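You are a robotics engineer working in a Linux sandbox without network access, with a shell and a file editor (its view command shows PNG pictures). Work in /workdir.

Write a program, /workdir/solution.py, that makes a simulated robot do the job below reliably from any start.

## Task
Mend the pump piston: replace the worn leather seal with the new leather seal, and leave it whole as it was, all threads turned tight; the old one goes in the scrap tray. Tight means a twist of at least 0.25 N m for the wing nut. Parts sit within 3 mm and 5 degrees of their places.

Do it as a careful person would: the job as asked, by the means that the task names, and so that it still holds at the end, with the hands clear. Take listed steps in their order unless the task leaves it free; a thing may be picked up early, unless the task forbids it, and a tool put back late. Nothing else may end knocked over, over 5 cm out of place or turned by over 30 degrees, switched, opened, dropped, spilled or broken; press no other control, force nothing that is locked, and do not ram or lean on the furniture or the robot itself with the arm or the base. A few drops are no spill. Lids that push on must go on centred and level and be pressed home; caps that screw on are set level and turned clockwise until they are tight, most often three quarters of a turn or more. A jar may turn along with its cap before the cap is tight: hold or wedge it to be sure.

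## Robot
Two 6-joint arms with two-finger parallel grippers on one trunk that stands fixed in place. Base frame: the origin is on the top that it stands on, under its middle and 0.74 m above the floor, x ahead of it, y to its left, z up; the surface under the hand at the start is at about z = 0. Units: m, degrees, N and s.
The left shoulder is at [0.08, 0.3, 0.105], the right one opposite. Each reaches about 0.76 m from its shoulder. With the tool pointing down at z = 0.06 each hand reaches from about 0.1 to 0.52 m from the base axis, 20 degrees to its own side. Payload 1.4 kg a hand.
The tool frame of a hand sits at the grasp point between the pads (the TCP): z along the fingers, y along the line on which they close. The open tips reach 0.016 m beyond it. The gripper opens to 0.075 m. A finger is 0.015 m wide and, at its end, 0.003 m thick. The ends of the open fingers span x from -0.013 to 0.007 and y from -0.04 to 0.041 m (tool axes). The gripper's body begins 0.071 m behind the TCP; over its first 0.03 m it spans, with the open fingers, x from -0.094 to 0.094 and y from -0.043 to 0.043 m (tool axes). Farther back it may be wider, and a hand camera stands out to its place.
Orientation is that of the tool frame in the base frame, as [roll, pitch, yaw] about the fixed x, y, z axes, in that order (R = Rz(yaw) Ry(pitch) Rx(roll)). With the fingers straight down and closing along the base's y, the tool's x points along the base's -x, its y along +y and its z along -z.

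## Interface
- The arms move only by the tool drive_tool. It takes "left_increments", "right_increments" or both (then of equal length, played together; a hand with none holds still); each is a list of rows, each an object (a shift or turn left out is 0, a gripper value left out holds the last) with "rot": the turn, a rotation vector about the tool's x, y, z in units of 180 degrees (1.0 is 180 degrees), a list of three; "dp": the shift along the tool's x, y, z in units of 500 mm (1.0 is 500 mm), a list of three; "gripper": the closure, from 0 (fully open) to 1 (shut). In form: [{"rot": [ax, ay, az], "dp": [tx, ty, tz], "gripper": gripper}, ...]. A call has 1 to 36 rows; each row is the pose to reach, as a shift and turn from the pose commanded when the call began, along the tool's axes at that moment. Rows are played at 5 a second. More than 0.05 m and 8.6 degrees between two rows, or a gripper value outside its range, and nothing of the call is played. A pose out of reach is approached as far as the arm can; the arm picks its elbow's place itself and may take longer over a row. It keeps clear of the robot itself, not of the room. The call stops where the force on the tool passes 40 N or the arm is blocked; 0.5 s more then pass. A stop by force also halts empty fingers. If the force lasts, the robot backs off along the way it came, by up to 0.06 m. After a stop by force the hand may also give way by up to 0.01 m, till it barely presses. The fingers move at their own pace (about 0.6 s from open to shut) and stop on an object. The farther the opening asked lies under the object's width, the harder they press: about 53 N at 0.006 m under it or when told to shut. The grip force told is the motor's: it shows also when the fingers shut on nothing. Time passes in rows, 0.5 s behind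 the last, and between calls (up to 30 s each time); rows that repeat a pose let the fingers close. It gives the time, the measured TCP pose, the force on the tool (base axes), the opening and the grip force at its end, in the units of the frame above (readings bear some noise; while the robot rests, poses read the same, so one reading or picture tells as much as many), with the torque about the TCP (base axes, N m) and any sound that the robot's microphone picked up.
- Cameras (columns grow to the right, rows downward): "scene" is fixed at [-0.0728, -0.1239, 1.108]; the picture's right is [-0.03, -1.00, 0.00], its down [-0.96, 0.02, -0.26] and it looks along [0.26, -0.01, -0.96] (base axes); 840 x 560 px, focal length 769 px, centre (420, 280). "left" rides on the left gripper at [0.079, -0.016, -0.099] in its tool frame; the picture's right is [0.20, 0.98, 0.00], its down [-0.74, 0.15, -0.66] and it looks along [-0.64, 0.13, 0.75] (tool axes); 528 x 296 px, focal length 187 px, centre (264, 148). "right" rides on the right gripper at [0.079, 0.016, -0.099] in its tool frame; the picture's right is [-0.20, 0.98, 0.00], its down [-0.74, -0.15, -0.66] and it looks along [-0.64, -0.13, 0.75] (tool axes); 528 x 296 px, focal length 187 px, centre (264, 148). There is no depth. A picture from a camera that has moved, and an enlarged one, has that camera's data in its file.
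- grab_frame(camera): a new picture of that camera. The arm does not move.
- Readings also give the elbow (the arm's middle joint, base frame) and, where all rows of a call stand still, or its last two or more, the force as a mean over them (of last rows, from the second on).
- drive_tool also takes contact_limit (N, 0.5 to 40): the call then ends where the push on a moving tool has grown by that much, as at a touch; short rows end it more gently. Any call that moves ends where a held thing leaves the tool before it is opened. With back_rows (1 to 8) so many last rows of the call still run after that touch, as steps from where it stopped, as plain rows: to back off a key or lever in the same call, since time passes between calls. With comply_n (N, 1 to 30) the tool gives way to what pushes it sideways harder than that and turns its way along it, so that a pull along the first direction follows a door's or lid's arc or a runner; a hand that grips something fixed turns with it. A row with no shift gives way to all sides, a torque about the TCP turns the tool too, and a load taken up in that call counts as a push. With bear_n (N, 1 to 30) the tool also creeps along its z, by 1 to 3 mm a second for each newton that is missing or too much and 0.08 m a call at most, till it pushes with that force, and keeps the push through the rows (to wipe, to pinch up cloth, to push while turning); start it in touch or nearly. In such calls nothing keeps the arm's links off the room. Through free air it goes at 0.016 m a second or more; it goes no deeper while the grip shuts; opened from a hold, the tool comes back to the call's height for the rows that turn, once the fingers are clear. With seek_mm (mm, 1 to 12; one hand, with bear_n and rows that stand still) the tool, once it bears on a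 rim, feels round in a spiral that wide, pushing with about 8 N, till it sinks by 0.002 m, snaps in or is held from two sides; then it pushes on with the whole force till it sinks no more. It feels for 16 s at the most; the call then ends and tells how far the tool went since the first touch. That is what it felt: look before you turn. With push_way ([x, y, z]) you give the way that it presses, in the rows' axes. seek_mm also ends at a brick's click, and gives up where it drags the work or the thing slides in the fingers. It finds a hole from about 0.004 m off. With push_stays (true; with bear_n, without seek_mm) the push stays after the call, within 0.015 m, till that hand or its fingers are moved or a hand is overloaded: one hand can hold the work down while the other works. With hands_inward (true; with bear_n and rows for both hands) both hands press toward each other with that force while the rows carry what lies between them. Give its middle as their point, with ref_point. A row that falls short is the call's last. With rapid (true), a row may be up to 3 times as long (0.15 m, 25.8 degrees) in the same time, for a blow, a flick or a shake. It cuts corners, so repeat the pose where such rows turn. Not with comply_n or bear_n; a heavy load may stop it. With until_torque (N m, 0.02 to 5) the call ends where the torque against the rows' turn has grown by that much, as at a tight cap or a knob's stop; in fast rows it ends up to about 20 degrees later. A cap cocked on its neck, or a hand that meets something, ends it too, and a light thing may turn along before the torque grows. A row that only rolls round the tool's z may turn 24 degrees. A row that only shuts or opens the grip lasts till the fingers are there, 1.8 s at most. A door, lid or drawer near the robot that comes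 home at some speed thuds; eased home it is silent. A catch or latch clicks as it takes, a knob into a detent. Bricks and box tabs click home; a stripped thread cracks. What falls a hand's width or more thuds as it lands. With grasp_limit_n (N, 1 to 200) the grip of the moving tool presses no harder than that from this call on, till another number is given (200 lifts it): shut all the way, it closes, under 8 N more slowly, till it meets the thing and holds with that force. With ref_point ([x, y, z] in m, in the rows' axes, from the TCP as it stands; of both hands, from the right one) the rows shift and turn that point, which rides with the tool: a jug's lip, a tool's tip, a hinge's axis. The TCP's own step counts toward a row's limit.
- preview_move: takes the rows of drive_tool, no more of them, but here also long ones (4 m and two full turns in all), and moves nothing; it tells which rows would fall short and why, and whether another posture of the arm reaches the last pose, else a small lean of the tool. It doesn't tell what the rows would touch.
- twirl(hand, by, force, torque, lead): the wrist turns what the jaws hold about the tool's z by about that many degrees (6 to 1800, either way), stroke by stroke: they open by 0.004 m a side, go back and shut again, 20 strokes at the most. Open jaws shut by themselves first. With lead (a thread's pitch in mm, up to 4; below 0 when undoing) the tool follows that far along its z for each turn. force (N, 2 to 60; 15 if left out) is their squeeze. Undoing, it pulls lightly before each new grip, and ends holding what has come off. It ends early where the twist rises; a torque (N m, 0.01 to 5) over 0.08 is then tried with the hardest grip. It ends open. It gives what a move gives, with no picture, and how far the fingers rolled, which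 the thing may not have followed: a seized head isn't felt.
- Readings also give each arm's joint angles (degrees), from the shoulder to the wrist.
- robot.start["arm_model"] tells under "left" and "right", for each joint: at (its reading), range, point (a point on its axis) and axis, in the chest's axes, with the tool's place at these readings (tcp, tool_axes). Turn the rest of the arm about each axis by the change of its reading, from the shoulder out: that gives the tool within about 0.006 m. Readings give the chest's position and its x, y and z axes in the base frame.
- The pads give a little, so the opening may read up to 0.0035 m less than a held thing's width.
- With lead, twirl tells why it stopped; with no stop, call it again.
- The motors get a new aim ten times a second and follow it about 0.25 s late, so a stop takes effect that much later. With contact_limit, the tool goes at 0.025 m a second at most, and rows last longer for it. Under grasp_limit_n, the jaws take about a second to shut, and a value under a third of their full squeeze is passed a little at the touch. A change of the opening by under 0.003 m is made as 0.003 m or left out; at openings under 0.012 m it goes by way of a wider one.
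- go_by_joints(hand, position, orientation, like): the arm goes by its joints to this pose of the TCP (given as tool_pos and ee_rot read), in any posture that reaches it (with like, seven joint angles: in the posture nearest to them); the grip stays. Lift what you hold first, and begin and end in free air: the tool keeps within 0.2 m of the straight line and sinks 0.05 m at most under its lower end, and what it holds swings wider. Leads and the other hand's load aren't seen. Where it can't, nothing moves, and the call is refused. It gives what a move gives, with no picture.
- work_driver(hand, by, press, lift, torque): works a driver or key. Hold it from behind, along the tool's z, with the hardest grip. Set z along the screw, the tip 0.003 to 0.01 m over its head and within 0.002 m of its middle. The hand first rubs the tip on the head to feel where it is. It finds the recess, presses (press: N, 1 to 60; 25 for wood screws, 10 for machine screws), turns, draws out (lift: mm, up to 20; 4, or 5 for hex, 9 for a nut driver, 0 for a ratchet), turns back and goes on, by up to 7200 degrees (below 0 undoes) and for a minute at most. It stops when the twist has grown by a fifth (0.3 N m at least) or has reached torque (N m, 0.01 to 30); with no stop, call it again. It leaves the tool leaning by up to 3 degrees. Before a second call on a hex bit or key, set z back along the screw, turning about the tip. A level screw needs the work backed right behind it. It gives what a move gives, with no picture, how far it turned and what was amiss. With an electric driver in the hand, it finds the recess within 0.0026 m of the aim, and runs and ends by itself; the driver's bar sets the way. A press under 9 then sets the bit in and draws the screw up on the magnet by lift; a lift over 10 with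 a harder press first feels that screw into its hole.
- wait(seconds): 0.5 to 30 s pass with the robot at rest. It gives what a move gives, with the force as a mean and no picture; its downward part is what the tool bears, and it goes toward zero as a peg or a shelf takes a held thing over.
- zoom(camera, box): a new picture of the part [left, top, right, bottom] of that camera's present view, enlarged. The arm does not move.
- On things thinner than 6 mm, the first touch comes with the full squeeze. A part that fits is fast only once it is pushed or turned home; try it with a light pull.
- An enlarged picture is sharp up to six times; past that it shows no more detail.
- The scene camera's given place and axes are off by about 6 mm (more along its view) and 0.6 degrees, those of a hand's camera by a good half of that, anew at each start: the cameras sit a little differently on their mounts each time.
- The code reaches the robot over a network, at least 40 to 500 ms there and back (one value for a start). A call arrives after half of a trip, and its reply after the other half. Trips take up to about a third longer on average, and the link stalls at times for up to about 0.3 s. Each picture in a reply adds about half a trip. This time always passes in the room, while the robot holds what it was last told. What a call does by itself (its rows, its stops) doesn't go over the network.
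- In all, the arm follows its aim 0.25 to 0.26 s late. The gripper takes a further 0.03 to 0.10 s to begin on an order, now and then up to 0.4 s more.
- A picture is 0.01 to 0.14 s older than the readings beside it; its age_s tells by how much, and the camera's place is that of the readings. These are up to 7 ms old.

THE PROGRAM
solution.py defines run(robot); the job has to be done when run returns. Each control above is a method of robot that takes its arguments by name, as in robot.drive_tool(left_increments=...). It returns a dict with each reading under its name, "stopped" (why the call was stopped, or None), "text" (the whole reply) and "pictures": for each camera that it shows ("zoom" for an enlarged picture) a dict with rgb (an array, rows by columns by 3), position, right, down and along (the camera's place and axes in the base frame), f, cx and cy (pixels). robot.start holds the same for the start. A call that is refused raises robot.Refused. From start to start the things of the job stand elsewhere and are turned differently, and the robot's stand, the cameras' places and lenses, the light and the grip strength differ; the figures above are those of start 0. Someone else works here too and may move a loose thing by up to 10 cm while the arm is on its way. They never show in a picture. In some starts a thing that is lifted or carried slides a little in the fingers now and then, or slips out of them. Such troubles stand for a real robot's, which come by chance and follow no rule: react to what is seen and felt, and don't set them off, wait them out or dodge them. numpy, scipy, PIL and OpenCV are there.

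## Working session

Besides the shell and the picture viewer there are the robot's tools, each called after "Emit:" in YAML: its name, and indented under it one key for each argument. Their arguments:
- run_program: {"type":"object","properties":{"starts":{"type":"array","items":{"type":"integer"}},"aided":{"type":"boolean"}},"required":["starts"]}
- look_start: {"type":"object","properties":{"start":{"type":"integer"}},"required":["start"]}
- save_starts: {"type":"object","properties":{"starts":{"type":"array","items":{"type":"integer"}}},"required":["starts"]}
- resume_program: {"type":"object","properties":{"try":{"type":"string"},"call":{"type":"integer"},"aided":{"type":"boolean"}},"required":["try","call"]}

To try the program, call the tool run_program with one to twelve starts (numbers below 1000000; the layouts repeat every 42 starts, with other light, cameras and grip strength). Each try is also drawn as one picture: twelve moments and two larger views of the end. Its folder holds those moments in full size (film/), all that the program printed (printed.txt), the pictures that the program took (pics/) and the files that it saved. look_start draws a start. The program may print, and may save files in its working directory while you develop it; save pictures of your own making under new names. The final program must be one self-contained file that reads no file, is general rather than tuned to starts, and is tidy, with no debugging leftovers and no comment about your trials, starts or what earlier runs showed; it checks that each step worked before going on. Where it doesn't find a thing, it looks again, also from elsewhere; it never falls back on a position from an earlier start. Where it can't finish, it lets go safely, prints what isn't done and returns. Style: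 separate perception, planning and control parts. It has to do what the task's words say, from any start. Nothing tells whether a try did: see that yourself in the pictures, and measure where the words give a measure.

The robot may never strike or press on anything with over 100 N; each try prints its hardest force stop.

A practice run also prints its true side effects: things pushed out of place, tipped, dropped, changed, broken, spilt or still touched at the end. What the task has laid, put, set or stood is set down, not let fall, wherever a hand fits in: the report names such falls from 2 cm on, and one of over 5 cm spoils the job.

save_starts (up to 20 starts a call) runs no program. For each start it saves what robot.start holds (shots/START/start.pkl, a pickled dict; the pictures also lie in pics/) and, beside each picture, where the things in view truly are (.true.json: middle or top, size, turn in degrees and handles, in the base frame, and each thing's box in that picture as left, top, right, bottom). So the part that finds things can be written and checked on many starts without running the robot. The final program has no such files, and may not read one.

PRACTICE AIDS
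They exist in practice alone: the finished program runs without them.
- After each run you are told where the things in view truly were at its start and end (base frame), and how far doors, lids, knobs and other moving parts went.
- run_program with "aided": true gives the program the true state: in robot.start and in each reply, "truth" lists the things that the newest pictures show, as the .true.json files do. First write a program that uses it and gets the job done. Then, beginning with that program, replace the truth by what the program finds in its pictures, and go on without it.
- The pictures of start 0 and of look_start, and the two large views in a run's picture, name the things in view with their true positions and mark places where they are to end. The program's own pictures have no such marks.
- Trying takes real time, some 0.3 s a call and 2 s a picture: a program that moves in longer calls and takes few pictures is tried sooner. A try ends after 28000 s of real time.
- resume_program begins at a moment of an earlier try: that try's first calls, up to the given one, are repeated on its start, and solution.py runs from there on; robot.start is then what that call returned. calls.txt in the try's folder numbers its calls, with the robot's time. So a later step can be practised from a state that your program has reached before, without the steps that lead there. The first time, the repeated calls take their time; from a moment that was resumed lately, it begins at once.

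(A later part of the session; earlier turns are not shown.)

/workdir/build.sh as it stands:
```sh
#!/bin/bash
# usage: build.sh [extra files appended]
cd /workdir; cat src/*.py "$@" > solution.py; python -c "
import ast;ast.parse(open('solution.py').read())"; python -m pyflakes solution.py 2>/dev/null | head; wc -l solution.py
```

```bash
cd /workdir && cat src/60_planning.py src/70_control.py
```

```text
# ======================================================================== planning

JOINT_MARGIN = 2.5 * DEG
LINK_RADIUS = 40 * MM
LIFT_OFF = 8 * MM
HOVER = 55 * MM
NUT_GRIP = grip_of(NUT, 10 * DEG)
PITCHES = np.array([0, 8, 15, 22, 29, 35]) * DEG


class Bench:
    """What is known to stand where."""

    def __init__(self):
        self.poses = {}
        self.lost = set()
        self.views = []

    def rod(self, height=0.0):
        return self.poses[PISTON][:3, 3] + UP * height

    def height_of(self, part):
        return self.poses[part][2, 3] - self.rod()[2]

    def stack(self):
        """The parts that are on the rod, from the lowest up."""
        parts = [thing for thing, pose in self.poses.items() if isinstance(thing, Part)
                 and np.linalg.norm((pose[:3, 3] - self.rod())[:2]) < 10 * MM]
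        return sorted(parts, key=self.height_of)

    def is_seated(self, part):
        return part in self.stack() and abs(self.height_of(part) - part.seat) < 2 * MM

    def is_in_tray(self, part):
        if part not in self.poses:
            return False
        place = apply(inverse(self.poses[TRAY]), self.poses[part][:3, 3])
        return bool((np.abs(place) < np.array([32, 42, 18]) * MM).all())

    def piston_shape(self, without=()):
        """The piston with the parts that are on it, in its own frame."""
        origin = inverse(self.poses[PISTON])
        return Group([PISTON.shape, *((part.shape, origin @ self.poses[part])
                                      for part in self.stack() if part not in without)])

    def stand(self, thing, pose):
        """Notes a thing as resting level, in place of whatever was known of it."""
        for known in [known for known in self.poses if upright(known) is upright(thing)]:
            del self.poses[known]
            self.lost.discard(known)
        self.poses[thing] = frame(turn_z(heading(pose[:3, 0])), pose[:3, 3])

    def shape(self, without=()):
        return Group([(thing.shape, pose) for thing, pose in self.poses.items() if thing not in without])

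    def cover(self, thing):
        """The other things, as far as they can hide the given one or be taken for it."""
        walls = [(TRAY_WALLS, self.poses[TRAY])] if isinstance(thing, Part) and TRAY in self.poses else []
        carried = self.stack() if thing is PISTON and PISTON in self.poses else []
        return Group([self.shape(without=[thing, TRAY, *carried, *self.lost]), *walls])

    def is_bare(self, spot, radius):
        """Whether some view has shown nothing but table around a spot."""
        points = spot + rounds((0, 0), (radius / MM / 2, 0), (radius / MM, 0))
        return any(np.percentile(view.likeness(GREEN, points), 5) > 0.35 for view in self.views)


def arm_shape(arm, joints):
    points, tool = arm.chain.walk(joints)[1], arm.model.pose(joints)
    links = [(Tube(0, 50, -40, np.linalg.norm(end - start) / MM + 40),
              frame(turn_between(UP, end - start), start)) for start, end in zip(points[1:3], points[2:4])]
    return Group([*links, *((Block(corners), tool) for corners in hand_blocks(OPEN))])


def stowed_joints(arm):
    """The posture in which an arm is out of the way, swung to its own side."""
    return np.array([80 * np.sign(arm.chain.base[1] * arm.chain.axes[0, 2]), -28, 105, 74, 90, 0]) * DEG


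def fixtures(arms):
    """The camera's post and the arms' feet."""
    return Group([Tube(0, 50, 0, 65), Tube(0, 30, 0, 400),
                  *((Tube(0, 60, 0, 150), frame(None, arm.chain.base * [1, 1, 0])) for arm in arms)])


def clearance(arm, path, obstacles, gap, load=None):
    """For each set of joint angles, how far the arm and its load stay from the obstacles."""
    points = hand_points(round(gap, 2))
    points = points if load is None else np.vstack([points, load])
    shares = np.linspace(0, 1, 6)[:, None]
    hands, links = [], []
    for joints in path:
        pivots = arm.chain.walk(joints + arm.model.errors[:6])[1]
        hands.append(apply(arm.model.pose(joints), points))
        links.append(np.vstack([pivots[2] + (pivots[1] - pivots[2]) * shares / 2,
                                pivots[2] + (pivots[3] - pivots[2]) * shares]))
    near_hand = obstacles.distance(np.vstack(hands)).reshape(len(path), -1).min(1)
    near_links = obstacles.distance(np.vstack(links)).reshape(len(path), -1).min(1)
    return np.minimum(near_hand, near_links - LINK_RADIUS)


def ease(arm, poses, obstacles, gap, margin=4 * MM):
    """How easily the tool takes all of some poses: 1 at best, below 0 where it cannot."""
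    path = [arm.model.joints(pose) for pose in poses]
    room = min(map(arm.chain.room, path)) - JOINT_MARGIN
    if room < 0:
        return -1.0
    spare = clearance(arm, path, obstacles, gap).min() - margin
    return min(room / (8 * DEG), spare / (20 * MM), 1.0)


def bearing(arm, position):
    return heading(position - arm.chain.base)


def tool_at(position, yaw, grip):
    return frame(turn_z(yaw), position) @ inverse(grip)


@dataclass
class Station:
    """A place where a part is taken or left, with the way straight up from it that has to be free.
    yaws are the only headings allowed, if the part is not round."""

    position: np.ndarray
    rise: float
    obstacles: Shape
    yaws: list = None


def best_yaw(arm, part, grip, station):
    """The easiest heading of the hand at a station, as (merit, yaw)."""
    ahead = bearing(arm, station.position)
    options = []
    for yaw in station.yaws or ahead + np.arange(-90, 91, 15) * DEG:
        poses = [tool_at(station.position + UP * height, yaw, grip) for height in (0, station.rise)]
        merit = ease(arm, poses, station.obstacles, part.opening)
        options.append((merit * (1 - 0.2 * abs(wrap(yaw - ahead))) if merit > 0 else merit, yaw))
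    return max(options)


def steadiness(arm, position):
    """From 1 down: the farther out the arm works, the more it sags and strays."""
    return float(np.clip((0.62 - np.linalg.norm((position - arm.chain.base)[:2])) / 0.2, 0.1, 1.0))


def plan_carry(arm, part, source, goal, pitches=PITCHES):
    """The fingers' lean that serves best at both ends of a carry, as (merit, pitch)."""
    options = [(-1.0, 0.0)]
    for pitch in pitches:
        merit = min(best_yaw(arm, part, grip_of(part, pitch), station)[0] for station in (source, goal))
        if merit > 0:
            merit = np.sqrt(merit) * (1 - 1.2 * pitch)
            merit *= min(steadiness(arm, station.position) for station in (source, goal))
        options.append((merit, pitch))
    return max(options)


def righting_grips(part):
    """Grips on a toppled part, each with the angle by which the hand can then turn it up before it
    leans too near the table; the most useful first."""
    for swing in range(70, 0, -10):
        yield swing, grip_of(part, (40 - swing) * DEG)
        yield swing, grip_of(part, (swing - 30) * DEG) @ frame(turn_z(np.pi))


def leaned(arm, pose, pivot, angle):
    """A pose tipped about a pivot, so that the fingers point farther out from the arm's base."""
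    rotation = turn(np.cross(along(bearing(arm, pivot)), UP) * angle)
    return frame(rotation, pivot) @ shifted(pose, -pivot)


def turning_pose(arm, position, yaw, grip):
    """The tool's pose on the nut, leaning out just as far as the wrist's range demands."""
    level = pose = tool_at(position, yaw, grip)
    lean = 0.0
    for _ in range(4):
        joints = arm.model.joints(pose)
        excess = 5 * DEG if joints is None else joints[3] - arm.chain.limits[3, 1] + JOINT_MARGIN
        lean = np.clip(lean + excess / 1.1, 0, 14 * DEG)
        pose = leaned(arm, level, position + UP * NUT.waist, lean)
    return pose


def strain_at_nut(arm, rod):
    """How far the hand has to lean for half turns of the nut; infinite where it cannot make them."""
    poses = [turning_pose(arm, rod + UP * ROD_TOP, bearing(arm, rod) + swing, NUT_GRIP)
             for swing in np.linspace(-90, 90, 7) * DEG]
    if min(arm.chain.room(arm.model.joints(pose)) for pose in poses) < JOINT_MARGIN / 2:
        return np.inf
    return max(angle_between((pose @ NUT_GRIP)[:3, 2], UP) for pose in poses)


def viewpoint(arm, target, aside, distance, obstacles, margin=25 * MM):
    """The steepest safe pose from which the hand's camera sees a target: straight below the
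    fingers if they are empty and there is room for that, else to one side of them."""
    rotation = turn_z(bearing(arm, target) + aside) @ DOWNWARD
    offset = arm.mount[:3, 3]
    leans, own_side = np.arange(0, 50, 5) * DEG, np.sign(offset[1])
    below = [] if arm.part else [(lean, (-0.38, -offset[1] / distance, 1)) for lean in leans]
    beside = itertools.product(leans, [(-0.55, 0.55 * own_side, 1), (-0.38, -0.85 * own_side, 1)])
    for lean, sight in [*below, *beside]:
        pose = frame(rotation, target - rotation @ (offset + unit(sight) * distance))
        pose = leaned(arm, pose, target, lean)
        if pose[2, 3] > 65 * MM and ease(arm, [pose], obstacles, OPEN, margin) > 0:
            return pose
    return None


def joint_line(start, end):
    """Steps of joint angles from start to end, at a pace that suits a row each."""
    longest = np.abs((end - start) * [1.3, 1.3, 1.1, 1, 1, 1]).max()
    return list(np.linspace(start, end, int(np.ceil(longest / (7 * DEG))) + 1)[1:])


def plan_transit(arm, goal, obstacles, gap, load=None):
    """A path of joint angles to the goal's, raised at the shoulder no more than it takes."""
    start = arm.joints
    obstacles = Group([obstacles, box((-2000, 2000), (-2000, 2000), (-500, 0))])
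    ends = clearance(arm, [start, goal], obstacles, gap, load)
    wanted = 25 * MM if len(arm.model.sightings) < 3 else 14 * MM
    lifts = sorted(itertools.product((0, 5, 10, 17, 26, 38), repeat=2), key=sum)
    best = (-np.inf, None)
    for first, last in lifts:
        corners = [start, start - np.eye(6)[1] * first * DEG, goal - np.eye(6)[1] * last * DEG, goal]
        path = [row for a, b in zip(corners, corners[1:]) for row in joint_line(a, b)] or [goal]
        tips = np.array([arm.model.pose(joints)[:3, 3] for joints in [start, *path]])
        allowed = [end - 2 * MM + 0.15 * np.linalg.norm(tips[1:] - tip, axis=1)
                   for end, tip in zip(ends, tips[[0, -1]])]
        spare = (clearance(arm, path, obstacles, gap, load) - np.minimum(np.minimum(*allowed), wanted)).min()
        if spare >= 0:
            return path
        best = max(best, (spare, path), key=lambda option: option[0])
    return best[1] if best[0] > -wanted / 2 else None


def parking_spots(bench, arm, part, obstacles):
    """Bare places near the rod where a part can wait for an arm, the handiest first."""
    steps = np.arange(-0.28, 0.281, 0.02)
    spots = np.array(list(itertools.product(steps, steps, [0.0]))) + bench.rod() * [1, 1, 0]
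    spots = spots[obstacles.distance(spots + UP * 8 * MM) > part.radius + 40 * MM]
    out = np.linalg.norm((spots - arm.chain.base)[:, :2], axis=1)
    cost = np.linalg.norm(spots - bench.rod(), axis=1) + 1.5 * np.maximum(np.abs(out - 0.31) - 0.05, 0)
    grip = grip_of(part, 15 * DEG)
    for spot in spots[np.argsort(cost)]:
        if bench.is_bare(spot, part.radius + 20 * MM):
            if ease(arm, [tool_at(spot, bearing(arm, spot), grip)], obstacles, part.opening) > 0.8:
                yield spot


def tray_stations(bench, arm, obstacles):
    """Places on the tray's floor for the worn seal, from the middle toward the arm."""
    tray = bench.poses[TRAY]
    walls = Group([obstacles, (TRAY_WALLS, tray)])
    toward = np.clip(tray[:3, :3].T @ -along(bearing(arm, tray[:3, 3])) * 25, [-10, -18, 0], [10, 18, 0]) * MM
    return [Station(apply(tray, toward * share + UP * TRAY_FLOOR), 40 * MM, walls) for share in (0, 0.5, 1)]


# ======================================================================== control

class Setback(Exception):
    """A step did not work out."""


def by_way(way):
    """Indexes a table that has a row for each way of turning and a column for each joint."""
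    return (way > 0).astype(int), np.arange(6)


class Arm:
    """One arm. Its joints are soft and stick, so commands lead the motion by the friction."""

    FRICTION = np.array([[0.4, 1.15, 1.2, 1.15, 1.15, 1.0], [0.4, 0.85, 0.85, 1.15, 1.15, 1.0]]) * DEG
    FINE_JOINTS = [1, 3, 4]

    def __init__(self, robot, side):
        self.robot, self.side = robot, side
        self.chain = Chain(robot.start, side)
        self.model = Calibration(self.chain)
        self.readings = robot.start
        self.camera = Camera(robot, side)
        self.mount = inverse(self.read_pose()) @ self.camera.whole.pose
        self.command = None
        self.lead = self.FRICTION.copy()
        self.breakaway = np.full((2, 6), 1.7 * DEG)
        self.part = self.grip = None

    def reading(self, name):
        return self.readings[f"{self.side}_{name}"]

    def read_pose(self):
        rotation = Rotation.from_euler("xyz", self.reading("ee_rot"), degrees=True).as_matrix()
        return frame(rotation, self.reading("tool_pos"))

    @property
    def joints(self):
        joints = self.chain.joints(self.read_pose())
        return np.radians(self.reading("joint angles"))[Chain.JOINTS] if joints is None else joints

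    @property
    def pose(self):
        return self.model.pose(self.joints)

    @property
    def gap(self):
        return self.reading("finger_gap")

    def solve(self, pose):
        joints = self.model.joints(pose)
        if self.chain.room(joints) < 0:
            raise Setback(f"a pose is out of the {self.side} arm's reach")
        return joints

    def within_range(self, joints):
        return np.clip(joints, self.chain.limits[:, 0] + 0.8 * DEG, self.chain.limits[:, 1] - 0.8 * DEG)

    def forget_command(self):
        """The robot resets both arms' aims when either is stopped; the next move sets this one anew."""
        self.command = None

    def relax(self):
        """Aims the arm at where it stands: it stops pressing, and its aim is known."""
        joints = self.within_range(self.joints)
        pose = self.chain.pose(joints)
        angles = Rotation.from_matrix(pose[:3, :3]).as_euler("xyz", degrees=True)
        self.readings = self.robot.go_by_joints(hand=self.side, position=pose[:3, 3].tolist(),
                                                orientation=angles.tolist())
        self.command = joints

    def rows_between(self, start, end, rapid):
        """Joint angles from start to end, in as few rows as the robot accepts."""
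        change = difference(self.chain.pose(end), self.chain.pose(start)) / (3 if rapid else 1)
        size = max(np.linalg.norm(change[:3]) / (45 * MM), np.linalg.norm(change[3:]) / (8.3 * DEG))
        return list(np.linspace(start, end, int(size) + 2)[1:])

    def play(self, aims, gap=None, **options):
        """Commands joint angles row by row. Gives the reason if the robot stopped short."""
        if self.command is None:
            self.relax()
        aims = [self.command, *map(self.within_range, aims)]
        aims = [row for start, end in zip(aims, aims[1:])
                for row in self.rows_between(start, end, options.get("rapid"))]
        closure = {} if gap is None else {"gripper": float(np.clip(1 - gap / OPEN, 0, 1))}
        for first in range(0, len(aims), 36):
            origin, rotation, rows = inverse(self.chain.pose(self.command)), np.zeros(3), []
            for self.command in aims[first:first + 36]:
                step = origin @ self.chain.pose(self.command)
                rotation = rotvec_near(step[:3, :3], rotation)
                rows.append({"dp": (step[:3, 3] / 0.5).tolist(), "rot": (rotation / np.pi).tolist(), **closure})
            self.readings = self.robot.drive_tool(**{f"{self.side}_increments": rows}, **options)
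            stopped = self.readings["stopped"]
            if stopped or "out of reach" in self.readings["text"]:
                self.forget_command()
                return stopped or "out of reach"
        return None

    def glide(self, path, free=True, **options):
        """Follows a path of joint angles. A move through free air also teaches the friction."""
        anchor, way, run, aims = self.joints, np.zeros(6), np.zeros(6), []
        for joints in path:
            step = np.where(np.abs(joints - anchor) > 0.2 * DEG, joints - anchor, 0.0)
            run = np.where(step * run < 0, step, run + step)
            anchor, way = anchor + step, np.sign(run)
            aims.append(joints + way * self.lead[by_way(way)])
        stopped = self.play([*aims, aims[-1], path[-1]], **options)
        if free and not stopped:
            shortfall = (path[-1] - self.joints) * way * (np.abs(run) > 1.5 * DEG)
            self.lead[by_way(way)] += 0.4 * shortfall
            self.lead = np.clip(self.lead, 0.4 * self.FRICTION, 1.6 * self.FRICTION)
        return stopped

    def straight(self, pose, step=12 * MM):
        """The joint angles along a straight line to a pose."""
        start = self.pose
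        change = difference(pose, start)
        count = int(max(np.linalg.norm(change[:3]) / step, np.linalg.norm(change[3:]) / (5 * DEG))) + 1
        return [self.solve(displaced(start, change * (i + 1) / count)) for i in range(count)]

    def trim(self, point, target, tolerance):
        """Nudges a point of the tool frame onto a target, by pulses that just unstick the joints."""
        fine = self.FINE_JOINTS
        for _ in range(8):
            before, pose = self.joints, self.pose
            miss = target - apply(pose, point)
            if np.linalg.norm(miss * [1, 1, 0.5]) < tolerance:
                break
            jacobian = self.chain.jacobian(before + self.model.errors[:6])
            levers = (jacobian[:3].T + np.cross(jacobian[3:].T, pose[:3, :3] @ point))[fine]
            need = np.zeros(6)
            need[fine] = np.linalg.solve(levers.T, miss)
            need[fine] *= np.linalg.norm(levers * need[fine, None] * [1, 1, 0.5], axis=1) > tolerance / 2
            need = np.clip(need, -0.8 * DEG, 0.8 * DEG)
            way = np.sign(need)
            side = by_way(way)
            stopped = self.play([before + way * self.breakaway[side] + 1.5 * need, before + need / 2])
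            if stopped:
                return stopped
            shortfall = (need - (self.joints - before)) * way
            self.breakaway[side] = np.clip(self.breakaway[side] + 1.3 * shortfall, 0.9 * DEG, 3 * DEG)
        return None

    def sinking_way(self, position):
        """How a point that the tool carries shifts for each unit that the arm sinks."""
        _, points, axes = self.chain.walk(self.joints + self.model.errors[:6])
        way = np.cross(axes[1], position - points[1])
        return -way / way[2]

    def sink(self, depth):
        """Goes down, or up, by the shoulder alone; the other joints stay stuck and so hold the aim."""
        start = self.joints
        rate = self.chain.jacobian(start)[2, 1]
        return self.glide(np.linspace(start, start - np.eye(6)[1] * depth / rate, 3)[1:], free=False)

    def set_gap(self, gap, **options):
        """Opens or shuts the fingers, while the arm stays where it is and stops pressing."""
        return self.play([self.joints] * 2, gap=gap, **options)

    def shut(self, squeeze):
        """Closes the fingers and waits until they press with about that force."""
        stopped = self.play([self.joints] * 5, gap=0.0, grasp_limit_n=squeeze)
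        for _ in range(4):
            if stopped or self.reading("grasp_force") > 0.55 * squeeze:
                break
            stopped = self.play([self.command], gap=0.0)
        return stopped

    @property
    def load_pose(self):
        return self.pose @ self.grip

    def load_points(self):
        """Points around the held part, in the tool frame."""
        if self.part is None:
            return None
        radius = self.part.radius / MM
        return apply(self.grip, rounds((radius, 0), (radius / 2, 0), (radius, 15)))

    def cover(self):
        """What of the hand and its load stands in its camera's way."""
        load = [(self.part.shape, self.load_pose)] if self.part else []
        return Group([(fingers_shape(self.gap), self.pose), *load])

    def picture(self, points=None):
        """A view from the hand's camera, enlarged onto some points if they are given."""
        return self.camera.picture(self.pose @ self.mount, points)
```

```bash
cd /workdir && cat src/80_skills.py src/85_nut.py
```

```text
# ======================================================================== skills

class Hand:
    """What one arm can do at the bench, with its camera to guide it."""

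    LOOKOUT = np.array([0, -28, 105, 85, 90, 0]) * DEG
    CALIBRATION_VIEWS = [(0, 270), (45, 250), (85, 220), (-85, 220), (-45, 240), (0, 220),
                         (25, 290), (-25, 290), (65, 200), (-65, 200)]

    def __init__(self, arm, other, bench):
        self.arm, self.bench = arm, bench
        self.fixtures = Group([fixtures([arm, other]), arm_shape(other, stowed_joints(other))])
        self.stowed = self.knows_fingers = False

    # ---- moving

    def obstacles(self, without=()):
        """What to keep clear of. The other arm is always stowed while this one works."""
        return Group([self.bench.shape(without), self.fixtures])

    def check(self, stopped):
        """Raises a setback if a move was cut short or the held part is gone."""
        arm = self.arm
        if arm.part and not self.holds(arm.part):
            part, arm.part = arm.part, None
            self.bench.stand(part, arm.load_pose)
            self.bench.lost.add(part)
            raise Setback(f"the {part.name} left the fingers")
        if stopped:
            raise Setback(f"the {arm.side} arm stopped: {stopped}")

    def holds(self, part):
        return -7 * MM < self.arm.gap - part.width < 3 * MM and self.arm.reading("grasp_force") > 3

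    def travel(self, goal, gap=OPEN):
        """Goes around whatever is in the way to a pose, or to a set of joint angles."""
        arm = self.arm
        goal = arm.solve(goal) if goal.ndim == 2 else goal
        path = plan_transit(arm, goal, self.obstacles(), arm.gap if arm.part else gap, arm.load_points())
        if path is None:
            raise Setback(f"the {arm.side} arm finds no free way")
        self.stowed = False
        self.check(arm.glide(path, gap=None if arm.part else gap))

    def slide(self, pose, step=12 * MM, free=False):
        self.check(self.arm.glide(self.arm.straight(pose, step), free))

    def fold(self, joints):
        """Draws the arm in above everything on the bench, to a posture in which it stays there."""
        arm = self.arm
        if arm.model.sightings:
            return self.travel(joints)
        raised = arm.joints if arm.pose[2, 3] > 0.22 else arm.joints - np.eye(6)[1] * 15 * DEG
        corners = [arm.joints, raised, np.r_[arm.joints[0], joints[1:]], joints]
        self.stowed = False
        self.check(arm.glide([row for a, b in zip(corners, corners[1:]) for row in joint_line(a, b)]))

    def stow(self):
        """Swings the arm out to its side, clear of the bench and of the other arm."""
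        if not self.stowed:
            self.fold(stowed_joints(self.arm))
            self.stowed = True
            self.arm.forget_command()

    def clear_of(self, pose, way, distance):
        """A pose shifted some way, by as much of a distance as the arm reaches."""
        arm = self.arm
        poses = [shifted(pose, way * share) for share in np.linspace(distance, 0, 12)]
        return next((p for p in poses if arm.chain.room(arm.model.joints(p)) > JOINT_MARGIN), pose)

    def backed_off(self, pose):
        return self.clear_of(pose, -pose[:3, 2], HOVER)

    def lift(self, height):
        """Raises the held part at least until its foot is that high."""
        arm = self.arm
        self.slide(self.clear_of(shifted(arm.pose, UP * (height - arm.load_pose[2, 3])), UP, 10 * MM))
        for _ in range(3):
            if arm.load_pose[2, 3] < height - MM:
                self.check(arm.sink(arm.load_pose[2, 3] - height - 3 * MM))

    def retreat(self):
        """Gets the hand out of whatever it was doing: empty fingers open, a held part goes up."""
        arm = self.arm
        arm.relax()
        if arm.part:
            on_rod = np.linalg.norm((arm.load_pose[:3, 3] - self.bench.rod())[:2]) < 40 * MM
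            height = ROD_TOP + LIFT_OFF if on_rod else 40 * MM
            if arm.load_pose[2, 3] < height:
                self.lift(height)
        elif arm.pose[2, 3] < 50 * MM or clearance(arm, [arm.joints], self.obstacles(), arm.gap)[0] < 12 * MM:
            arm.set_gap(min(arm.gap + 25 * MM, OPEN))
            self.slide(self.backed_off(arm.pose))

    def view_from_above(self, target, distance, asides=(0, 30, -30, 60, -60)):
        for aside in asides:
            pose = viewpoint(self.arm, target, aside * DEG, distance, self.obstacles())
            if pose is not None:
                self.travel(pose)
                return True
        return False

    # ---- looking

    def calibrate(self):
        """Learns the arm's errors from views of the piston with the wrist turned in many ways."""
        arm = self.arm
        for aside, distance in self.CALIBRATION_VIEWS:
            if len(arm.model.sightings) >= 6 and self.knows_fingers:
                break
            if not self.view_from_above(self.bench.rod(60 * MM), distance * MM, [aside]):
                continue
            rough = len(arm.model.sightings) < 3
            view = arm.picture() if rough or not self.knows_fingers else self.piston_picture()
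            if not self.knows_fingers:
                fingers = sight_fingers(view, arm.pose, arm.gap)
                if fingers.support < 0.75:
                    continue
                arm.mount, self.knows_fingers = inverse(fingers.pose) @ view.pose, True
                view.pose = arm.pose @ arm.mount
            self.locate_rod(view, rough=rough)
        if len(arm.model.sightings) < 3:
            self.bench.lost.add(PISTON)
            raise Setback(f"the {arm.side} hand cannot make out the piston")

    def piston_picture(self):
        return self.arm.picture(apply(self.bench.poses[PISTON], lattice((-55, 55), (-75, 75), (0, 150))))

    def locate_rod(self, view, without=(), rough=False):
        """Where the rod's foot is for this arm as it stands, or None. Good views teach the arm."""
        arm, piston = self.arm, self.bench.poses[PISTON]
        fit = sight_piston(view, self.bench.piston_shape(without), piston, arm.cover(), rough)
        if fit.support < 0.5:
            return None
        top = frame(None, UP * ROD_TOP)
        seen = inverse(arm.pose) @ fit.pose @ top
        if fit.seen > 0.7 and all(np.abs(arm.joints - old).max() > 3 * DEG for old, *_ in arm.model.sightings):
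            arm.model.learn(arm.joints, seen, piston @ top)
            view.pose = arm.pose @ arm.mount
        return (arm.pose @ seen)[:3, 3] - UP * ROD_TOP

    def see_rod(self, without=()):
        """A new view of the piston, and the rod's foot in it."""
        for _ in range(2):
            view = self.piston_picture()
            foot = self.locate_rod(view, without)
            if foot is not None:
                return view, foot
        self.bench.lost.add(PISTON)
        raise Setback("the piston is not where it was")

    def see_on_rod(self, part, heights, yaws=(0.0,)):
        """The rod's foot and the pose of a part on the rod, which is None if it does not show."""
        bench = self.bench
        view, foot = self.see_rod(without=[part])
        below = bench.piston_shape(without=[part]), frame(bench.poses[PISTON][:3, :3], foot)
        fit = sight_on_rod(view, part, foot, heights, yaws, Group([self.arm.cover(), below]))
        if fit.support < LEAST_SUPPORT:
            return foot, None
        bench.stand(part, frame(fit.pose[:3, :3], bench.rod(fit.pose[2, 3] - foot[2])))
        return foot, fit.pose

    def see_held(self, view=None):
        """Measures how the part lies in the fingers. Tells whether it showed."""
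        arm = self.arm
        view = view or arm.picture(surroundings(arm.part, arm.load_pose, 12 * MM))
        fingers = Group([(fingers_shape(arm.gap), arm.pose)])
        fit = sight_held(view, arm.part, arm.load_pose, arm.pose, fingers)
        if fit.support > LEAST_SUPPORT:
            arm.grip = inverse(arm.pose) @ fit.pose
        return fit.support > LEAST_SUPPORT

    def see_rod_and_held(self):
        """The rod's foot, from a view that also shows how the part lies in the fingers."""
        view, foot = self.see_rod()
        if not (self.see_held(view) or self.see_held()):
            raise Setback(f"the {self.arm.part.name} does not show in the fingers")
        return foot

    def see_on_table(self, thing):
        """Looks for a thing where it should be, then all around. Gives the form in which it shows."""
        arm, bench, sought = self.arm, self.bench, upright(thing)
        expected, cover = bench.poses[thing], Group([arm.cover(), bench.cover(thing)])
        sighting = None
        if thing is not TRAY:
            sighting = sight_on_table(arm.picture(surroundings(thing, expected)), sought, expected, cover)
        sighting = sighting or search(arm.picture, sought, expected[:3, 3], 0.16, cover)
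        if sighting is None:
            return bench.lost.add(thing)
        form, pose = sighting
        bench.stand(form, shifted(pose, -UP * pose[2, 3]) if thing is TRAY else pose)
        return form

    # ---- taking and leaving

    def station_of(self, part):
        """Where a part is to be taken from."""
        pose = self.bench.poses[part]
        yaws = list(heading(pose[:3, 0]) + np.arange(0, 2 * np.pi, part.symmetry)) if part.symmetry else None
        if part in self.bench.stack():
            return self.rod_station(part, self.bench.height_of(part))
        return Station(pose[:3, 3], 30 * MM, self.obstacles(without=[part]), yaws)

    def rod_station(self, part, height):
        return Station(self.bench.rod(height), max(ROD_TOP - height, 0) + LIFT_OFF,
                       self.obstacles(without=[part, PISTON, *self.bench.stack()]))

    def heading_at(self, part, grip, station):
        merit, yaw = best_yaw(self.arm, part, grip, station)
        if merit < 0:
            raise Setback(f"the {self.arm.side} hand has no room for the {part.name}")
        return yaw

    def close_on(self, part, position, yaw, grip):
        """Goes in along the fingers, and grips a part that stands at a position."""
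        arm = self.arm
        target = tool_at(position, yaw, grip)
        self.slide(shifted(target, UP * 6 * MM), free=True)
        self.check(arm.trim(grip[:3, 3], position - arm.sinking_way(position) * 6 * MM, 1.2 * MM))
        for _ in range(3):
            height = (arm.pose @ grip)[2, 3] - position[2]
            if height > 2 * MM:
                self.check(arm.sink(height))
        stopped = arm.shut(part.squeeze)
        if stopped or not self.holds(part):
            arm.set_gap(part.opening)
            self.slide(self.backed_off(target))
            self.bench.lost.add(part)
            raise Setback(f"the fingers missed the {part.name}")
        grip = inverse(arm.pose) @ frame(turn_z(yaw), position)
        arm.part, arm.grip = part, shifted(grip, [0, -grip[1, 3], 0])
        del self.bench.poses[part]

    def take(self, part, grip):
        """Takes a part off the rod or off the table, and lifts it clear."""
        for _ in range(4):
            station = self.station_of(part)
            position, yaw = station.position, self.heading_at(part, grip, station)
            self.travel(self.backed_off(tool_at(position, yaw, grip)), part.opening)
            if part in self.bench.stack():
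                position = self.see_rod()[1] + UP * self.bench.height_of(part)
            elif self.see_on_table(part) is part:
                position = self.bench.poses[part][:3, 3]
                if part.symmetry:
                    yaw += wrap(heading(self.bench.poses[part][:3, 0]) - yaw, part.symmetry)
            else:
                raise Setback(f"the {part.name} is not as it was")
            if np.linalg.norm(position - station.position) < 12 * MM:
                break
        self.close_on(part, position, yaw, grip)
        self.lift(position[2] + station.rise)

    def let_go(self):
        arm = self.arm
        part, arm.part = arm.part, None
        self.bench.stand(part, arm.load_pose)
        self.check(arm.set_gap(min(part.width + 12 * MM, part.opening)))
        self.slide(self.backed_off(arm.pose))

    def lower(self, position, yaw):
        """Brings the held part down until it rests at a position. Tells whether it got there."""
        arm = self.arm
        for press in np.array([2.5, 6.0]) * MM:
            self.slide(tool_at(position - UP * press, yaw, arm.grip), step=7 * MM)
            if arm.load_pose[2, 3] - position[2] < 3.5 * MM:
                return True
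        return arm.load_pose[2, 3] - position[2] < 9 * MM

    def set_down(self, station):
        """Stands the held part on the table or on the tray's floor, and sees it stand there."""
        arm, part = self.arm, self.arm.part
        yaw = self.heading_at(part, arm.grip, station)
        self.travel(self.clear_of(tool_at(station.position + UP * station.rise, yaw, arm.grip), UP, 10 * MM))
        self.see_held()
        if not self.lower(station.position, yaw):
            raise Setback(f"something is in the way of the {part.name}")
        self.let_go()
        if not self.see_on_table(part):
            raise Setback(f"the {part.name} does not show where it was set down")

    def put_down_anyhow(self):
        """Lowers the held part until it touches whatever is below it, and lets go."""
        arm = self.arm
        arm.glide(arm.straight(shifted(arm.pose, -UP * (arm.load_pose[2, 3] + 5 * MM))), False, contact_limit=12)
        self.let_go()

    # ---- the rod

    def is_on_rod(self, foot):
        """Whether the rod, whose foot is given, has entered the held part's hole."""
        offset = self.arm.load_pose[:3, 3] - foot
        return offset[2] < ROD_TOP - 2 * MM and np.linalg.norm(offset[:2]) < 3 * MM

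    def line_up(self, yaw):
        """Brings the held part's hole to where it will sink onto the rod's end. Gives the rod's foot."""
        arm = self.arm
        for _ in range(6):
            foot = self.see_rod_and_held()
            hole, end = arm.load_pose[:3, 3], foot + UP * ROD_TOP
            way, height = arm.sinking_way(hole), hole[2] - end[2]
            miss, tilt = np.linalg.norm(hole + way * height - end), angle_between(arm.load_pose[:3, 2], UP)
            if miss < 0.7 * MM and 0.5 * MM < height < 6 * MM and tilt < 2.5 * DEG or self.is_on_rod(foot):
                break
            target = end - way * 3 * MM
            if np.linalg.norm(target - hole) > 3.5 * MM or tilt > 2 * DEG:
                self.slide(tool_at(target + UP * MM, yaw, arm.grip), free=True)
            self.check(arm.trim(arm.grip[:3, 3], target, 0.4 * MM))
        return foot

    def start_on_rod(self, yaw, depth):
        """Gets the held part's hole onto the rod's end, by some depth. Gives the rod's foot."""
        arm, part = self.arm, self.arm.part
        self.travel(self.clear_of(tool_at(self.bench.rod(ROD_TOP + LIFT_OFF), yaw, arm.grip), UP, 10 * MM))
        for _ in range(4):
            foot = self.line_up(yaw)
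            self.check(arm.sink(arm.load_pose[2, 3] - foot[2] - ROD_TOP + depth + 2 * MM))
            foot = self.see_rod_and_held()
            if self.is_on_rod(foot):
                return foot
            arm.relax()
            self.lift(foot[2] + ROD_TOP + 2 * MM)
        raise Setback(f"the {part.name} does not go onto the rod")

    def put_on_rod(self):
        """Slides the held part down the rod to its seat, and sees that it lies there."""
        arm, part = self.arm, self.arm.part
        yaw = self.heading_at(part, arm.grip, self.rod_station(part, part.seat))
        foot = self.start_on_rod(yaw, 5 * MM)
        self.lower(foot + UP * part.seat, yaw)
        self.let_go()
        _, pose = self.see_on_rod(part, part.seat + np.array([0, 4, 8]) * MM)
        if pose is None or not self.bench.is_seated(part):
            self.bench.lost.add(part)
            raise Setback(f"the {part.name} is not on its seat")


class NutTurner:
    """Turns the wing nut on the rod by half turns of one hand, which grips it across its wings.

    way is 1 to undo the nut and -1 to do it up."""

    MOST_STROKES = 40
    FREE = ROD_TOP - 4.7 * MM
    TIGHT_TWIST, BINDING_TWIST = 0.6, 0.4  # as the wrist's motor reads them, with its own friction

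    def __init__(self, hand, way):
        self.hand, self.arm, self.bench = hand, hand.arm, hand.bench
        self.grip = NUT_GRIP
        self.way = way
        self.middle = bearing(self.arm, self.bench.rod())
        self.end = self.middle + way * np.pi / 2
        self.foot = self.bench.rod()
        self.height, self.yaw = ROD_TOP, self.middle

    def pose_at(self, yaw, press=0.0):
        return turning_pose(self.arm, self.foot + UP * (self.height - press), yaw, self.grip)

    def hand_yaw(self):
        return self.middle + wrap(heading((self.arm.pose @ self.grip)[:3, 0]) - self.middle)

    def swing(self, to, step, press=0.0):
        """The joint angles that turn the hand about the rod to a heading."""
        start = self.hand_yaw()
        yaws = np.linspace(start, to, int(abs(to - start) / step) + 2)[1:]
        return [self.arm.solve(self.pose_at(yaw, press)) for yaw in yaws]

    def look(self, heights, yaws):
        self.foot, pose = self.hand.see_on_rod(NUT, heights, yaws)
        if pose is None:
            self.bench.lost.add(NUT)
            raise Setback("the wing nut does not show on the rod")
        self.height = pose[2, 3] - self.foot[2]
        self.yaw += wrap(heading(pose[:3, 0]) - self.yaw, np.pi)

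    def approach(self):
        """Brings the open fingers down beside the nut, and sees how it stands."""
        self.height = self.bench.height_of(NUT) + 5 * MM
        pose = self.pose_at(self.middle)
        self.hand.travel(self.hand.backed_off(pose))
        self.hand.slide(pose, free=True)
        self.yaw = self.middle - self.way * 15 * DEG
        self.look(NUT.seat + np.arange(0, 10, 3) * MM, np.arange(0, 180, 10) * DEG)

    def seize(self):
        """Turns the open hand to the wings and grips them."""
        arm = self.arm
        for _ in range(3):
            self.hand.check(arm.glide(self.swing(self.yaw, 21 * DEG), rapid=True))
            self.look([self.height], [self.yaw])
            if abs(self.hand_yaw() - self.yaw) < 5 * DEG:
                break
        wings = self.foot + UP * (self.height + NUT.waist)
        self.hand.check(arm.trim(apply(self.grip, UP * NUT.waist), wings, 1.8 * MM))
        if arm.shut(NUT.squeeze) or not self.hand.holds(NUT):
            raise Setback("the fingers missed the nut's wings")

    def note_turn(self, start):
        """Follows the nut through a turn that the hand has made from a heading."""
        turned_by = self.hand_yaw() - start
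        self.yaw += turned_by
        self.height += THREAD_LEAD * turned_by / (2 * np.pi)
        if not self.hand.holds(NUT):
            raise Setback("the wings slid out of the fingers")

    def stroke(self, step, press=0.0, **options):
        """Turns the nut to the end of the hand's swing. Tells whether the twist stopped it."""
        start = self.hand_yaw()
        stopped = self.arm.glide(self.swing(self.end, step, press), free=False, rapid=step > 8 * DEG, **options)
        self.note_turn(start)
        if stopped and "torque" not in stopped:
            raise Setback(f"the turning hand stopped: {stopped}")
        return bool(stopped)

    def let_go(self):
        self.hand.check(self.arm.set_gap(OPEN))
        self.yaw -= self.way * np.pi

    def lifts_off(self):
        """Pulls lightly at the nut, and takes it clear of the rod if it comes."""
        arm = self.arm
        rest = arm.pose[2, 3]
        held = inverse(arm.pose) @ frame(turn_z(self.yaw), self.foot + UP * self.height)
        self.hand.check(arm.glide([arm.solve(self.pose_at(self.hand_yaw(), -10 * MM))], free=False))
        if arm.pose[2, 3] - rest < 4 * MM:
            return False
        arm.part, arm.grip = NUT, shifted(self.grip, (held[:3, 3] - self.grip[:3, 3]) * [1, 0, 1])
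        del self.bench.poses[NUT]
        self.height = ROD_TOP + LIFT_OFF
        self.hand.slide(self.pose_at(self.hand_yaw()))
        self.hand.lift(self.foot[2] + self.height)
        return True

    def unscrew(self):
        self.approach()
        for count in range(self.MOST_STROKES):
            self.seize()
            self.stroke(21 * DEG if count else 6 * DEG)
            if self.height > self.FREE and self.lifts_off():
                return
            self.let_go()
        raise Setback("the wing nut does not come off")

    def start(self):
        """Sets the held nut on the rod's end and gives it its first turn."""
        arm = self.arm
        self.yaw = self.middle + 30 * DEG
        self.foot = self.hand.start_on_rod(self.yaw, 4 * MM)
        self.height = arm.load_pose[2, 3] - self.foot[2]
        self.grip = arm.grip
        self.stroke(6 * DEG, press=4 * MM)
        self.hand.let_go()

    def wrench(self, twist):
        """Turns the nut on by small steps. Tells whether it withstood a twist before the swing ended."""
        arm, start = self.arm, self.hand_yaw()
        withstood = False
        for aim in np.arange(start - 3 * DEG, self.end - 8 * DEG, -2.5 * DEG):
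            self.hand.check(arm.play([arm.solve(self.pose_at(aim))] * 3))
            withstood = -arm.pose[:3, 2] @ arm.reading("ft_torque") > twist
            if withstood or not self.hand.holds(NUT):
                break
        self.note_turn(start)
        return withstood

    def screw_down(self):
        """Runs the nut down, slows before it seats, and twists it tight.

        Tells whether that worked; it does not where the thread fails to catch, or binds."""
        self.approach()
        for count in range(self.MOST_STROKES):
            self.seize()
            near, loose = self.height < NUT.seat + 2.7 * MM, self.height > self.FREE - MM
            if loose and count > 6:
                break
            step = 3 * DEG if near else 8 * DEG if loose else 21 * DEG
            if self.stroke(step, press=3 * MM * loose, until_torque=0.2 if near else 0.35):
                if self.wrench(self.TIGHT_TWIST if near else self.BINDING_TWIST):
                    self.withdraw()
                    return near and self.bench.is_seated(NUT)
            self.let_go()
        self.withdraw()
        return False

    def withdraw(self):
        """Eases off, lets go of the nut and notes how it stands."""
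        self.hand.check(self.arm.play([self.arm.joints]) or self.arm.set_gap(OPEN))
        self.look([self.height], [self.yaw])
        self.hand.slide(self.hand.backed_off(self.arm.pose))
```

```bash
cd /workdir && cat src/90_job.py; echo "020_start32/state137.pkl" > dev/resume.txt; ls runs/020_start32/state*; tail -5 solution.py
```

```text
# ======================================================================== the job

class Job:
    """Does, one after another, whichever step the state of the bench calls for."""

    MOST_SETBACKS = 7
    MOST_STEPS = 40
    MOST_MOVES = 6
    OLD_STACK = [WORN_SEAL, FOLLOWER, SPACER, NUT]
    NEW_STACK = [NEW_SEAL, FOLLOWER, SPACER, NUT]
    BENCH_MIDDLE, BENCH_RADIUS = np.array([0.3, 0.0, 0.0]), 0.65

    def __init__(self, robot):
        self.bench = Bench()
        self.scene = Camera(robot, "scene")
        self.refusal = robot.Refused
        left, right = Arm(robot, "left"), Arm(robot, "right")
        self.hands = [Hand(left, right, self.bench), Hand(right, left, self.bench)]
        self.fitter = None
        self.moves = Counter()
        self.tight = self.inspected = False

    # ---- finding things

    def scene_picture(self, points=None):
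        return self.scene.picture(self.scene.whole.pose, points)

    def clear_view(self):
        for hand in self.hands:
            hand.stow()

    def outlooks(self):
        """Cameras that overlook the bench, each with what stands in its way: the fixed one as things
        are and with the arms aside, then each hand's from several sides."""
        def fixed():
            return self.scene_picture, Group([arm_shape(hand.arm, hand.arm.joints) for hand in self.hands])

        yield fixed()
        if not all(hand.stowed for hand in self.hands):
            self.clear_view()
            yield fixed()
        for hand in sorted(self.hands, key=lambda hand: hand is not self.fitter):
            for swing in (-55, 0, 55):
                hand.fold(hand.LOOKOUT + np.eye(6)[0] * swing * DEG)
                yield hand.arm.picture, hand.arm.cover()
            yield fixed()
            hand.stow()

    def search_bench(self, thing, shape=None, outlooks=None):
        """Looks for a thing all over the bench, from so many outlooks. Tells whether it showed."""
        bench = self.bench
        for picture, cover in itertools.islice(self.outlooks(), outlooks):
            cover = Group([cover, bench.cover(thing)])
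            sighting = search(picture, upright(thing), self.BENCH_MIDDLE, self.BENCH_RADIUS, cover, shape)
            if sighting:
                form, pose = sighting
                bench.stand(form, shifted(pose, -UP * pose[2, 3]))
                return True
        return False

    def survey(self):
        """Finds the piston, the things for the job and what stands in the way."""
        bench = self.bench
        assembled = Group([PISTON.shape, *((part.shape, frame(None, UP * part.seat))
                                           for part in (WORN_SEAL, FOLLOWER, SPACER))])
        for thing, shape in ((PISTON, assembled), (NEW_SEAL, None), (TRAY, None)):
            if thing not in bench.poses and not self.search_bench(thing, shape):
                raise Setback(f"the {thing.name} is nowhere to be seen")
            for part in self.OLD_STACK:
                bench.poses[part] = shifted(bench.poses[PISTON], UP * part.seat)
        self.clear_view()
        bench.views = [self.scene.whole, self.scene_picture()]
        self.search_bench(TRAY, outlooks=1)
        self.search_bench(LEAFLET, outlooks=1)
        self.fitter = self.best_at_nut()

    def find_piston(self):
        """Finds the piston anew, with what is on it. The hands will have to learn their errors again."""
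        bench = self.bench
        before, stack = bench.poses[PISTON], bench.stack()
        if not self.search_bench(PISTON, bench.piston_shape()):
            raise Setback("the piston is nowhere to be seen")
        for part in stack:
            bench.poses[part] = bench.poses[PISTON] @ inverse(before) @ bench.poses[part]
        for hand in self.hands:
            hand.arm.model.sightings.clear()
        self.fitter = self.best_at_nut()

    def find(self, thing):
        """Looks for a lost thing: on the rod, where it was last, and then all over the bench."""
        bench = self.bench
        place = bench.poses[thing][:3, 3]
        hand = self.call(min(self.hands, key=lambda hand: (hand.stowed, hand is not self.fitter)))
        if isinstance(thing, Part) and np.linalg.norm((place - bench.rod())[:2]) < 30 * MM:
            if hand.view_from_above(bench.rod(70 * MM), 220 * MM):
                heights = np.arange(thing.seat, ROD_TOP + MM, 4 * MM)
                yaws = np.arange(0, thing.symmetry + DEG, 10 * DEG)
                if hand.see_on_rod(thing, heights, yaws)[1] is not None:
                    return
        else:
            bench.poses[thing] = shifted(bench.poses[thing], -UP * place[2])
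        if hand.view_from_above(place * [1, 1, 0], 260 * MM) and hand.see_on_table(thing):
            return
        if not self.search_bench(thing):
            raise Setback(f"the {thing.name} is nowhere to be seen")

    # ---- choosing

    def best_at_nut(self):
        rod = self.bench.rod()
        return min(self.hands, key=lambda hand: (strain_at_nut(hand.arm, rod),
                                                 np.linalg.norm(hand.arm.chain.base - rod)))

    def call(self, hand):
        """Gives a hand the bench to itself, ready for fine work."""
        for other in self.hands:
            if other is not hand:
                other.stow()
        if len(hand.arm.model.sightings) < 3:
            hand.calibrate()
        return hand

    def parking_stations(self, hand, part):
        """Places where a hand may leave a part, within easy reach of the hand that needs it next."""
        bench, receiver = self.bench, self.fitter
        if part is WORN_SEAL:
            receiver = min(self.hands, key=lambda h: np.linalg.norm(h.arm.chain.base - bench.poses[TRAY][:3, 3]))
        spots = parking_spots(bench, receiver.arm, part, receiver.obstacles(without=[part]))
        obstacles = hand.obstacles(without=[part])
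        return (Station(spot, 30 * MM, obstacles) for spot in itertools.islice(spots, 60))

    def choose(self, part, goals_of):
        """The hand and the grip that best carry a part to one of its goals."""
        options = []
        for hand in self.hands:
            source = hand.station_of(part)
            for goal in goals_of(hand):
                merit, pitch = plan_carry(hand.arm, part, source, goal)
                options.append((merit * (1 if hand.arm.model.sightings else 0.5), pitch, hand))
        merit, pitch, hand = max(options, key=lambda option: option[0], default=(0, None, None))
        return (hand, grip_of(part, pitch)) if merit > 0 else (None, None)

    # ---- steps

    def park(self, hand):
        """Puts the held part on a bare place of the table."""
        arm, part = hand.arm, hand.arm.part
        hand.see_held()
        best = (0.0, None)
        for station in self.parking_stations(hand, part):
            merit = best_yaw(arm, part, arm.grip, station)[0] * steadiness(arm, station.position)
            best = max(best, (merit, station), key=lambda option: option[0])
            if merit > 0.6:
                break
        if best[1] is None:
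            raise Setback(f"there is no room to put the {part.name} aside")
        hand.set_down(best[1])

    def count_move(self, part):
        self.moves[part.name] += 1
        if self.moves[part.name] > self.MOST_MOVES:
            raise Setback(f"moving the {part.name} about does not help")

    def stand_up(self, lying):
        """Turns a toppled part as far upright as a hand can, and sets it down to settle on its foot."""
        self.count_move(lying)
        hands = sorted(self.hands, key=lambda hand: -steadiness(hand.arm, self.bench.poses[lying][:3, 3]))
        for (swing, grip), hand in itertools.product(righting_grips(lying), hands):
            if best_yaw(hand.arm, lying, grip, hand.station_of(lying))[0] > 0.15:
                self.call(hand).take(lying, grip)
                arm = hand.arm
                arm.part = toppled(lying.part, lying.tilt - swing)
                arm.grip = arm.grip @ lying.lie @ inverse(arm.part.lie)
                return self.park(hand)
        raise Setback(f"no hand can take the toppled {lying.name}")

    def put_aside(self, part):
        """Takes a part off the rod, or from an awkward place, to a handy one."""
        self.count_move(part)
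        if part is NUT and part in self.bench.stack():
            hand, self.tight = self.call(self.fitter), False
            NutTurner(hand, 1).unscrew()
        else:
            hand, grip = self.choose(part, lambda h: itertools.islice(self.parking_stations(h, part), 0, None, 9))
            if hand is None:
                raise Setback(f"no hand can take the {part.name}")
            self.call(hand).take(part, grip)
        self.park(hand)

    def scrap(self, part):
        """Takes a part to the tray."""
        def goals_of(hand):
            return tray_stations(self.bench, hand.arm, hand.obstacles(without=[part, TRAY]))

        hand, grip = self.choose(part, goals_of)
        if hand is None:
            return self.put_aside(part)
        self.call(hand).take(part, grip)
        hand.see_held()
        if not (hand.view_from_above(self.bench.poses[TRAY][:3, 3], 300 * MM) and hand.see_on_table(TRAY)):
            raise Setback("the tray does not show")
        hand.set_down(max(goals_of(hand), key=lambda goal: best_yaw(hand.arm, part, hand.arm.grip, goal)))

    def fit(self, part):
        """Takes a part to its seat on the rod."""
        hand, grip = self.choose(part, lambda hand: [hand.rod_station(part, part.seat)])
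        if hand is None:
            return self.put_aside(part)
        self.call(hand).take(part, grip)
        hand.see_held()
        hand.put_on_rod()

    def start_nut(self):
        hand = self.call(self.fitter)
        if best_yaw(hand.arm, NUT, NUT_GRIP, hand.station_of(NUT))[0] <= 0:
            return self.put_aside(NUT)
        hand.take(NUT, NUT_GRIP)
        hand.see_held()
        NutTurner(hand, -1).start()

    def tighten(self):
        self.tight = NutTurner(self.call(self.fitter), -1).screw_down()
        if not self.tight:
            print("The wing nut does not run down to its seat; taking it off to start it again.")
            self.put_aside(NUT)

    def inspect(self):
        """Looks from above whether the worn seal still lies in the tray."""
        self.clear_view()
        known = {thing: self.bench.poses[thing] for thing in (TRAY, WORN_SEAL)}
        if not all(self.search_bench(thing, outlooks=1) for thing in known):
            self.bench.poses.update(known)
        self.inspected = True

    def next_step(self):
        """The step to take now, with its arguments; None when the job is done."""
        bench = self.bench
        if self.fitter is None:
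            return self.survey, ()
        if PISTON in bench.lost:
            return self.find_piston, ()
        for hand in self.hands:
            if hand.arm.part:
                return self.park, (hand,)
        if bench.lost:
            return self.find, (next(iter(bench.lost)),)
        for thing in bench.poses:
            if isinstance(thing, Toppled):
                return self.stand_up, (thing,)
        stack = bench.stack()
        in_order = all(part is wanted and (part is NUT or bench.is_seated(part))
                       for part, wanted in zip(stack, self.NEW_STACK))
        if not in_order:
            return (self.scrap if stack[-1] is WORN_SEAL else self.put_aside), (stack[-1],)
        if not bench.is_in_tray(WORN_SEAL):
            return self.scrap, (WORN_SEAL,)
        if len(stack) < 3:
            return self.fit, (self.NEW_STACK[len(stack)],)
        if NUT not in stack:
            return self.start_nut, ()
        if not self.tight:
            return self.tighten, ()
        return None if self.inspected else (self.inspect, ())

    def attempt(self, action, *arguments):
        """Does something, and tells whether it went without a setback."""
        try:
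            action(*arguments)
        except (Setback, self.refusal) as setback:
            print(f"Setback: {setback}")
            return False
        return True

    def work(self):
        """Takes steps until the job is done or there have been too many setbacks. Tells which."""
        setbacks = 0
        for _ in range(self.MOST_STEPS):
            step = self.next_step()
            if step is None:
                return True
            if not self.attempt(step[0], *step[1]):
                setbacks += 1
                for hand in self.hands:
                    if not hand.stowed:
                        self.attempt(hand.retreat)
            if setbacks >= self.MOST_SETBACKS:
                break
        return False

    def give_up(self):
        """Puts down what is held, and says what is left to do."""
        bench = self.bench
        for hand in self.hands:
            if hand.arm.part and not self.attempt(self.park, hand):
                self.attempt(hand.put_down_anyhow)
        if self.fitter is None:
            return print("Not done: the things for the job were not found, so nothing was touched.")
        left = [f"the {part.name} is not on its seat" for part in self.NEW_STACK
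                if part in bench.lost or not bench.is_seated(part)]
        if WORN_SEAL in bench.lost or not bench.is_in_tray(WORN_SEAL):
            left.append("the worn seal is not in the scrap tray")
        if not self.tight:
            left.append("the wing nut has not been turned tight")
        print("Not done: " + "; ".join(left or ["the last look at the work"]) + ".")


def run(robot):
    job = Job(robot)
    if job.work():
        print("Done: the new seal is fitted, the wing nut is tight and the worn seal lies in the tray.")
    else:
        job.give_up()
    for hand in job.hands:
        job.attempt(hand.stow)
runs/020_start32/state000.pkl
runs/020_start32/state015.pkl
runs/020_start32/state110.pkl
runs/020_start32/state123.pkl
runs/020_start32/state137.pkl
runs/020_start32/state169.pkl
runs/020_start32/state201.pkl
runs/020_start32/state227.pkl
runs/020_start32/state252.pkl
runs/020_start32/state276.pkl
runs/020_start32/state352.pkl
runs/020_start32/state357.pkl
def experiment(job, robot):
    for h in job.hands: h.arm.readings = robot.start; h.arm.command = None
    log('TOPPLE follower'); _topple(job, FOLLOWER, -80, -32); _settle(job)
    log('TOPPLE nut'); _topple(job, NUT, -70, -28); _settle(job)
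    log('TOPPLE spacer'); _topple(job, SPACER, -75, -30); _settle(job)
```

```bash
cd /workdir && ./build.sh dev/harness.py dev/x3.py && python -c "import solution" ; rm -f log.txt; cat dev/resume.txt
```

```text
2288 solution.py
020_start32/state137.pkl
```

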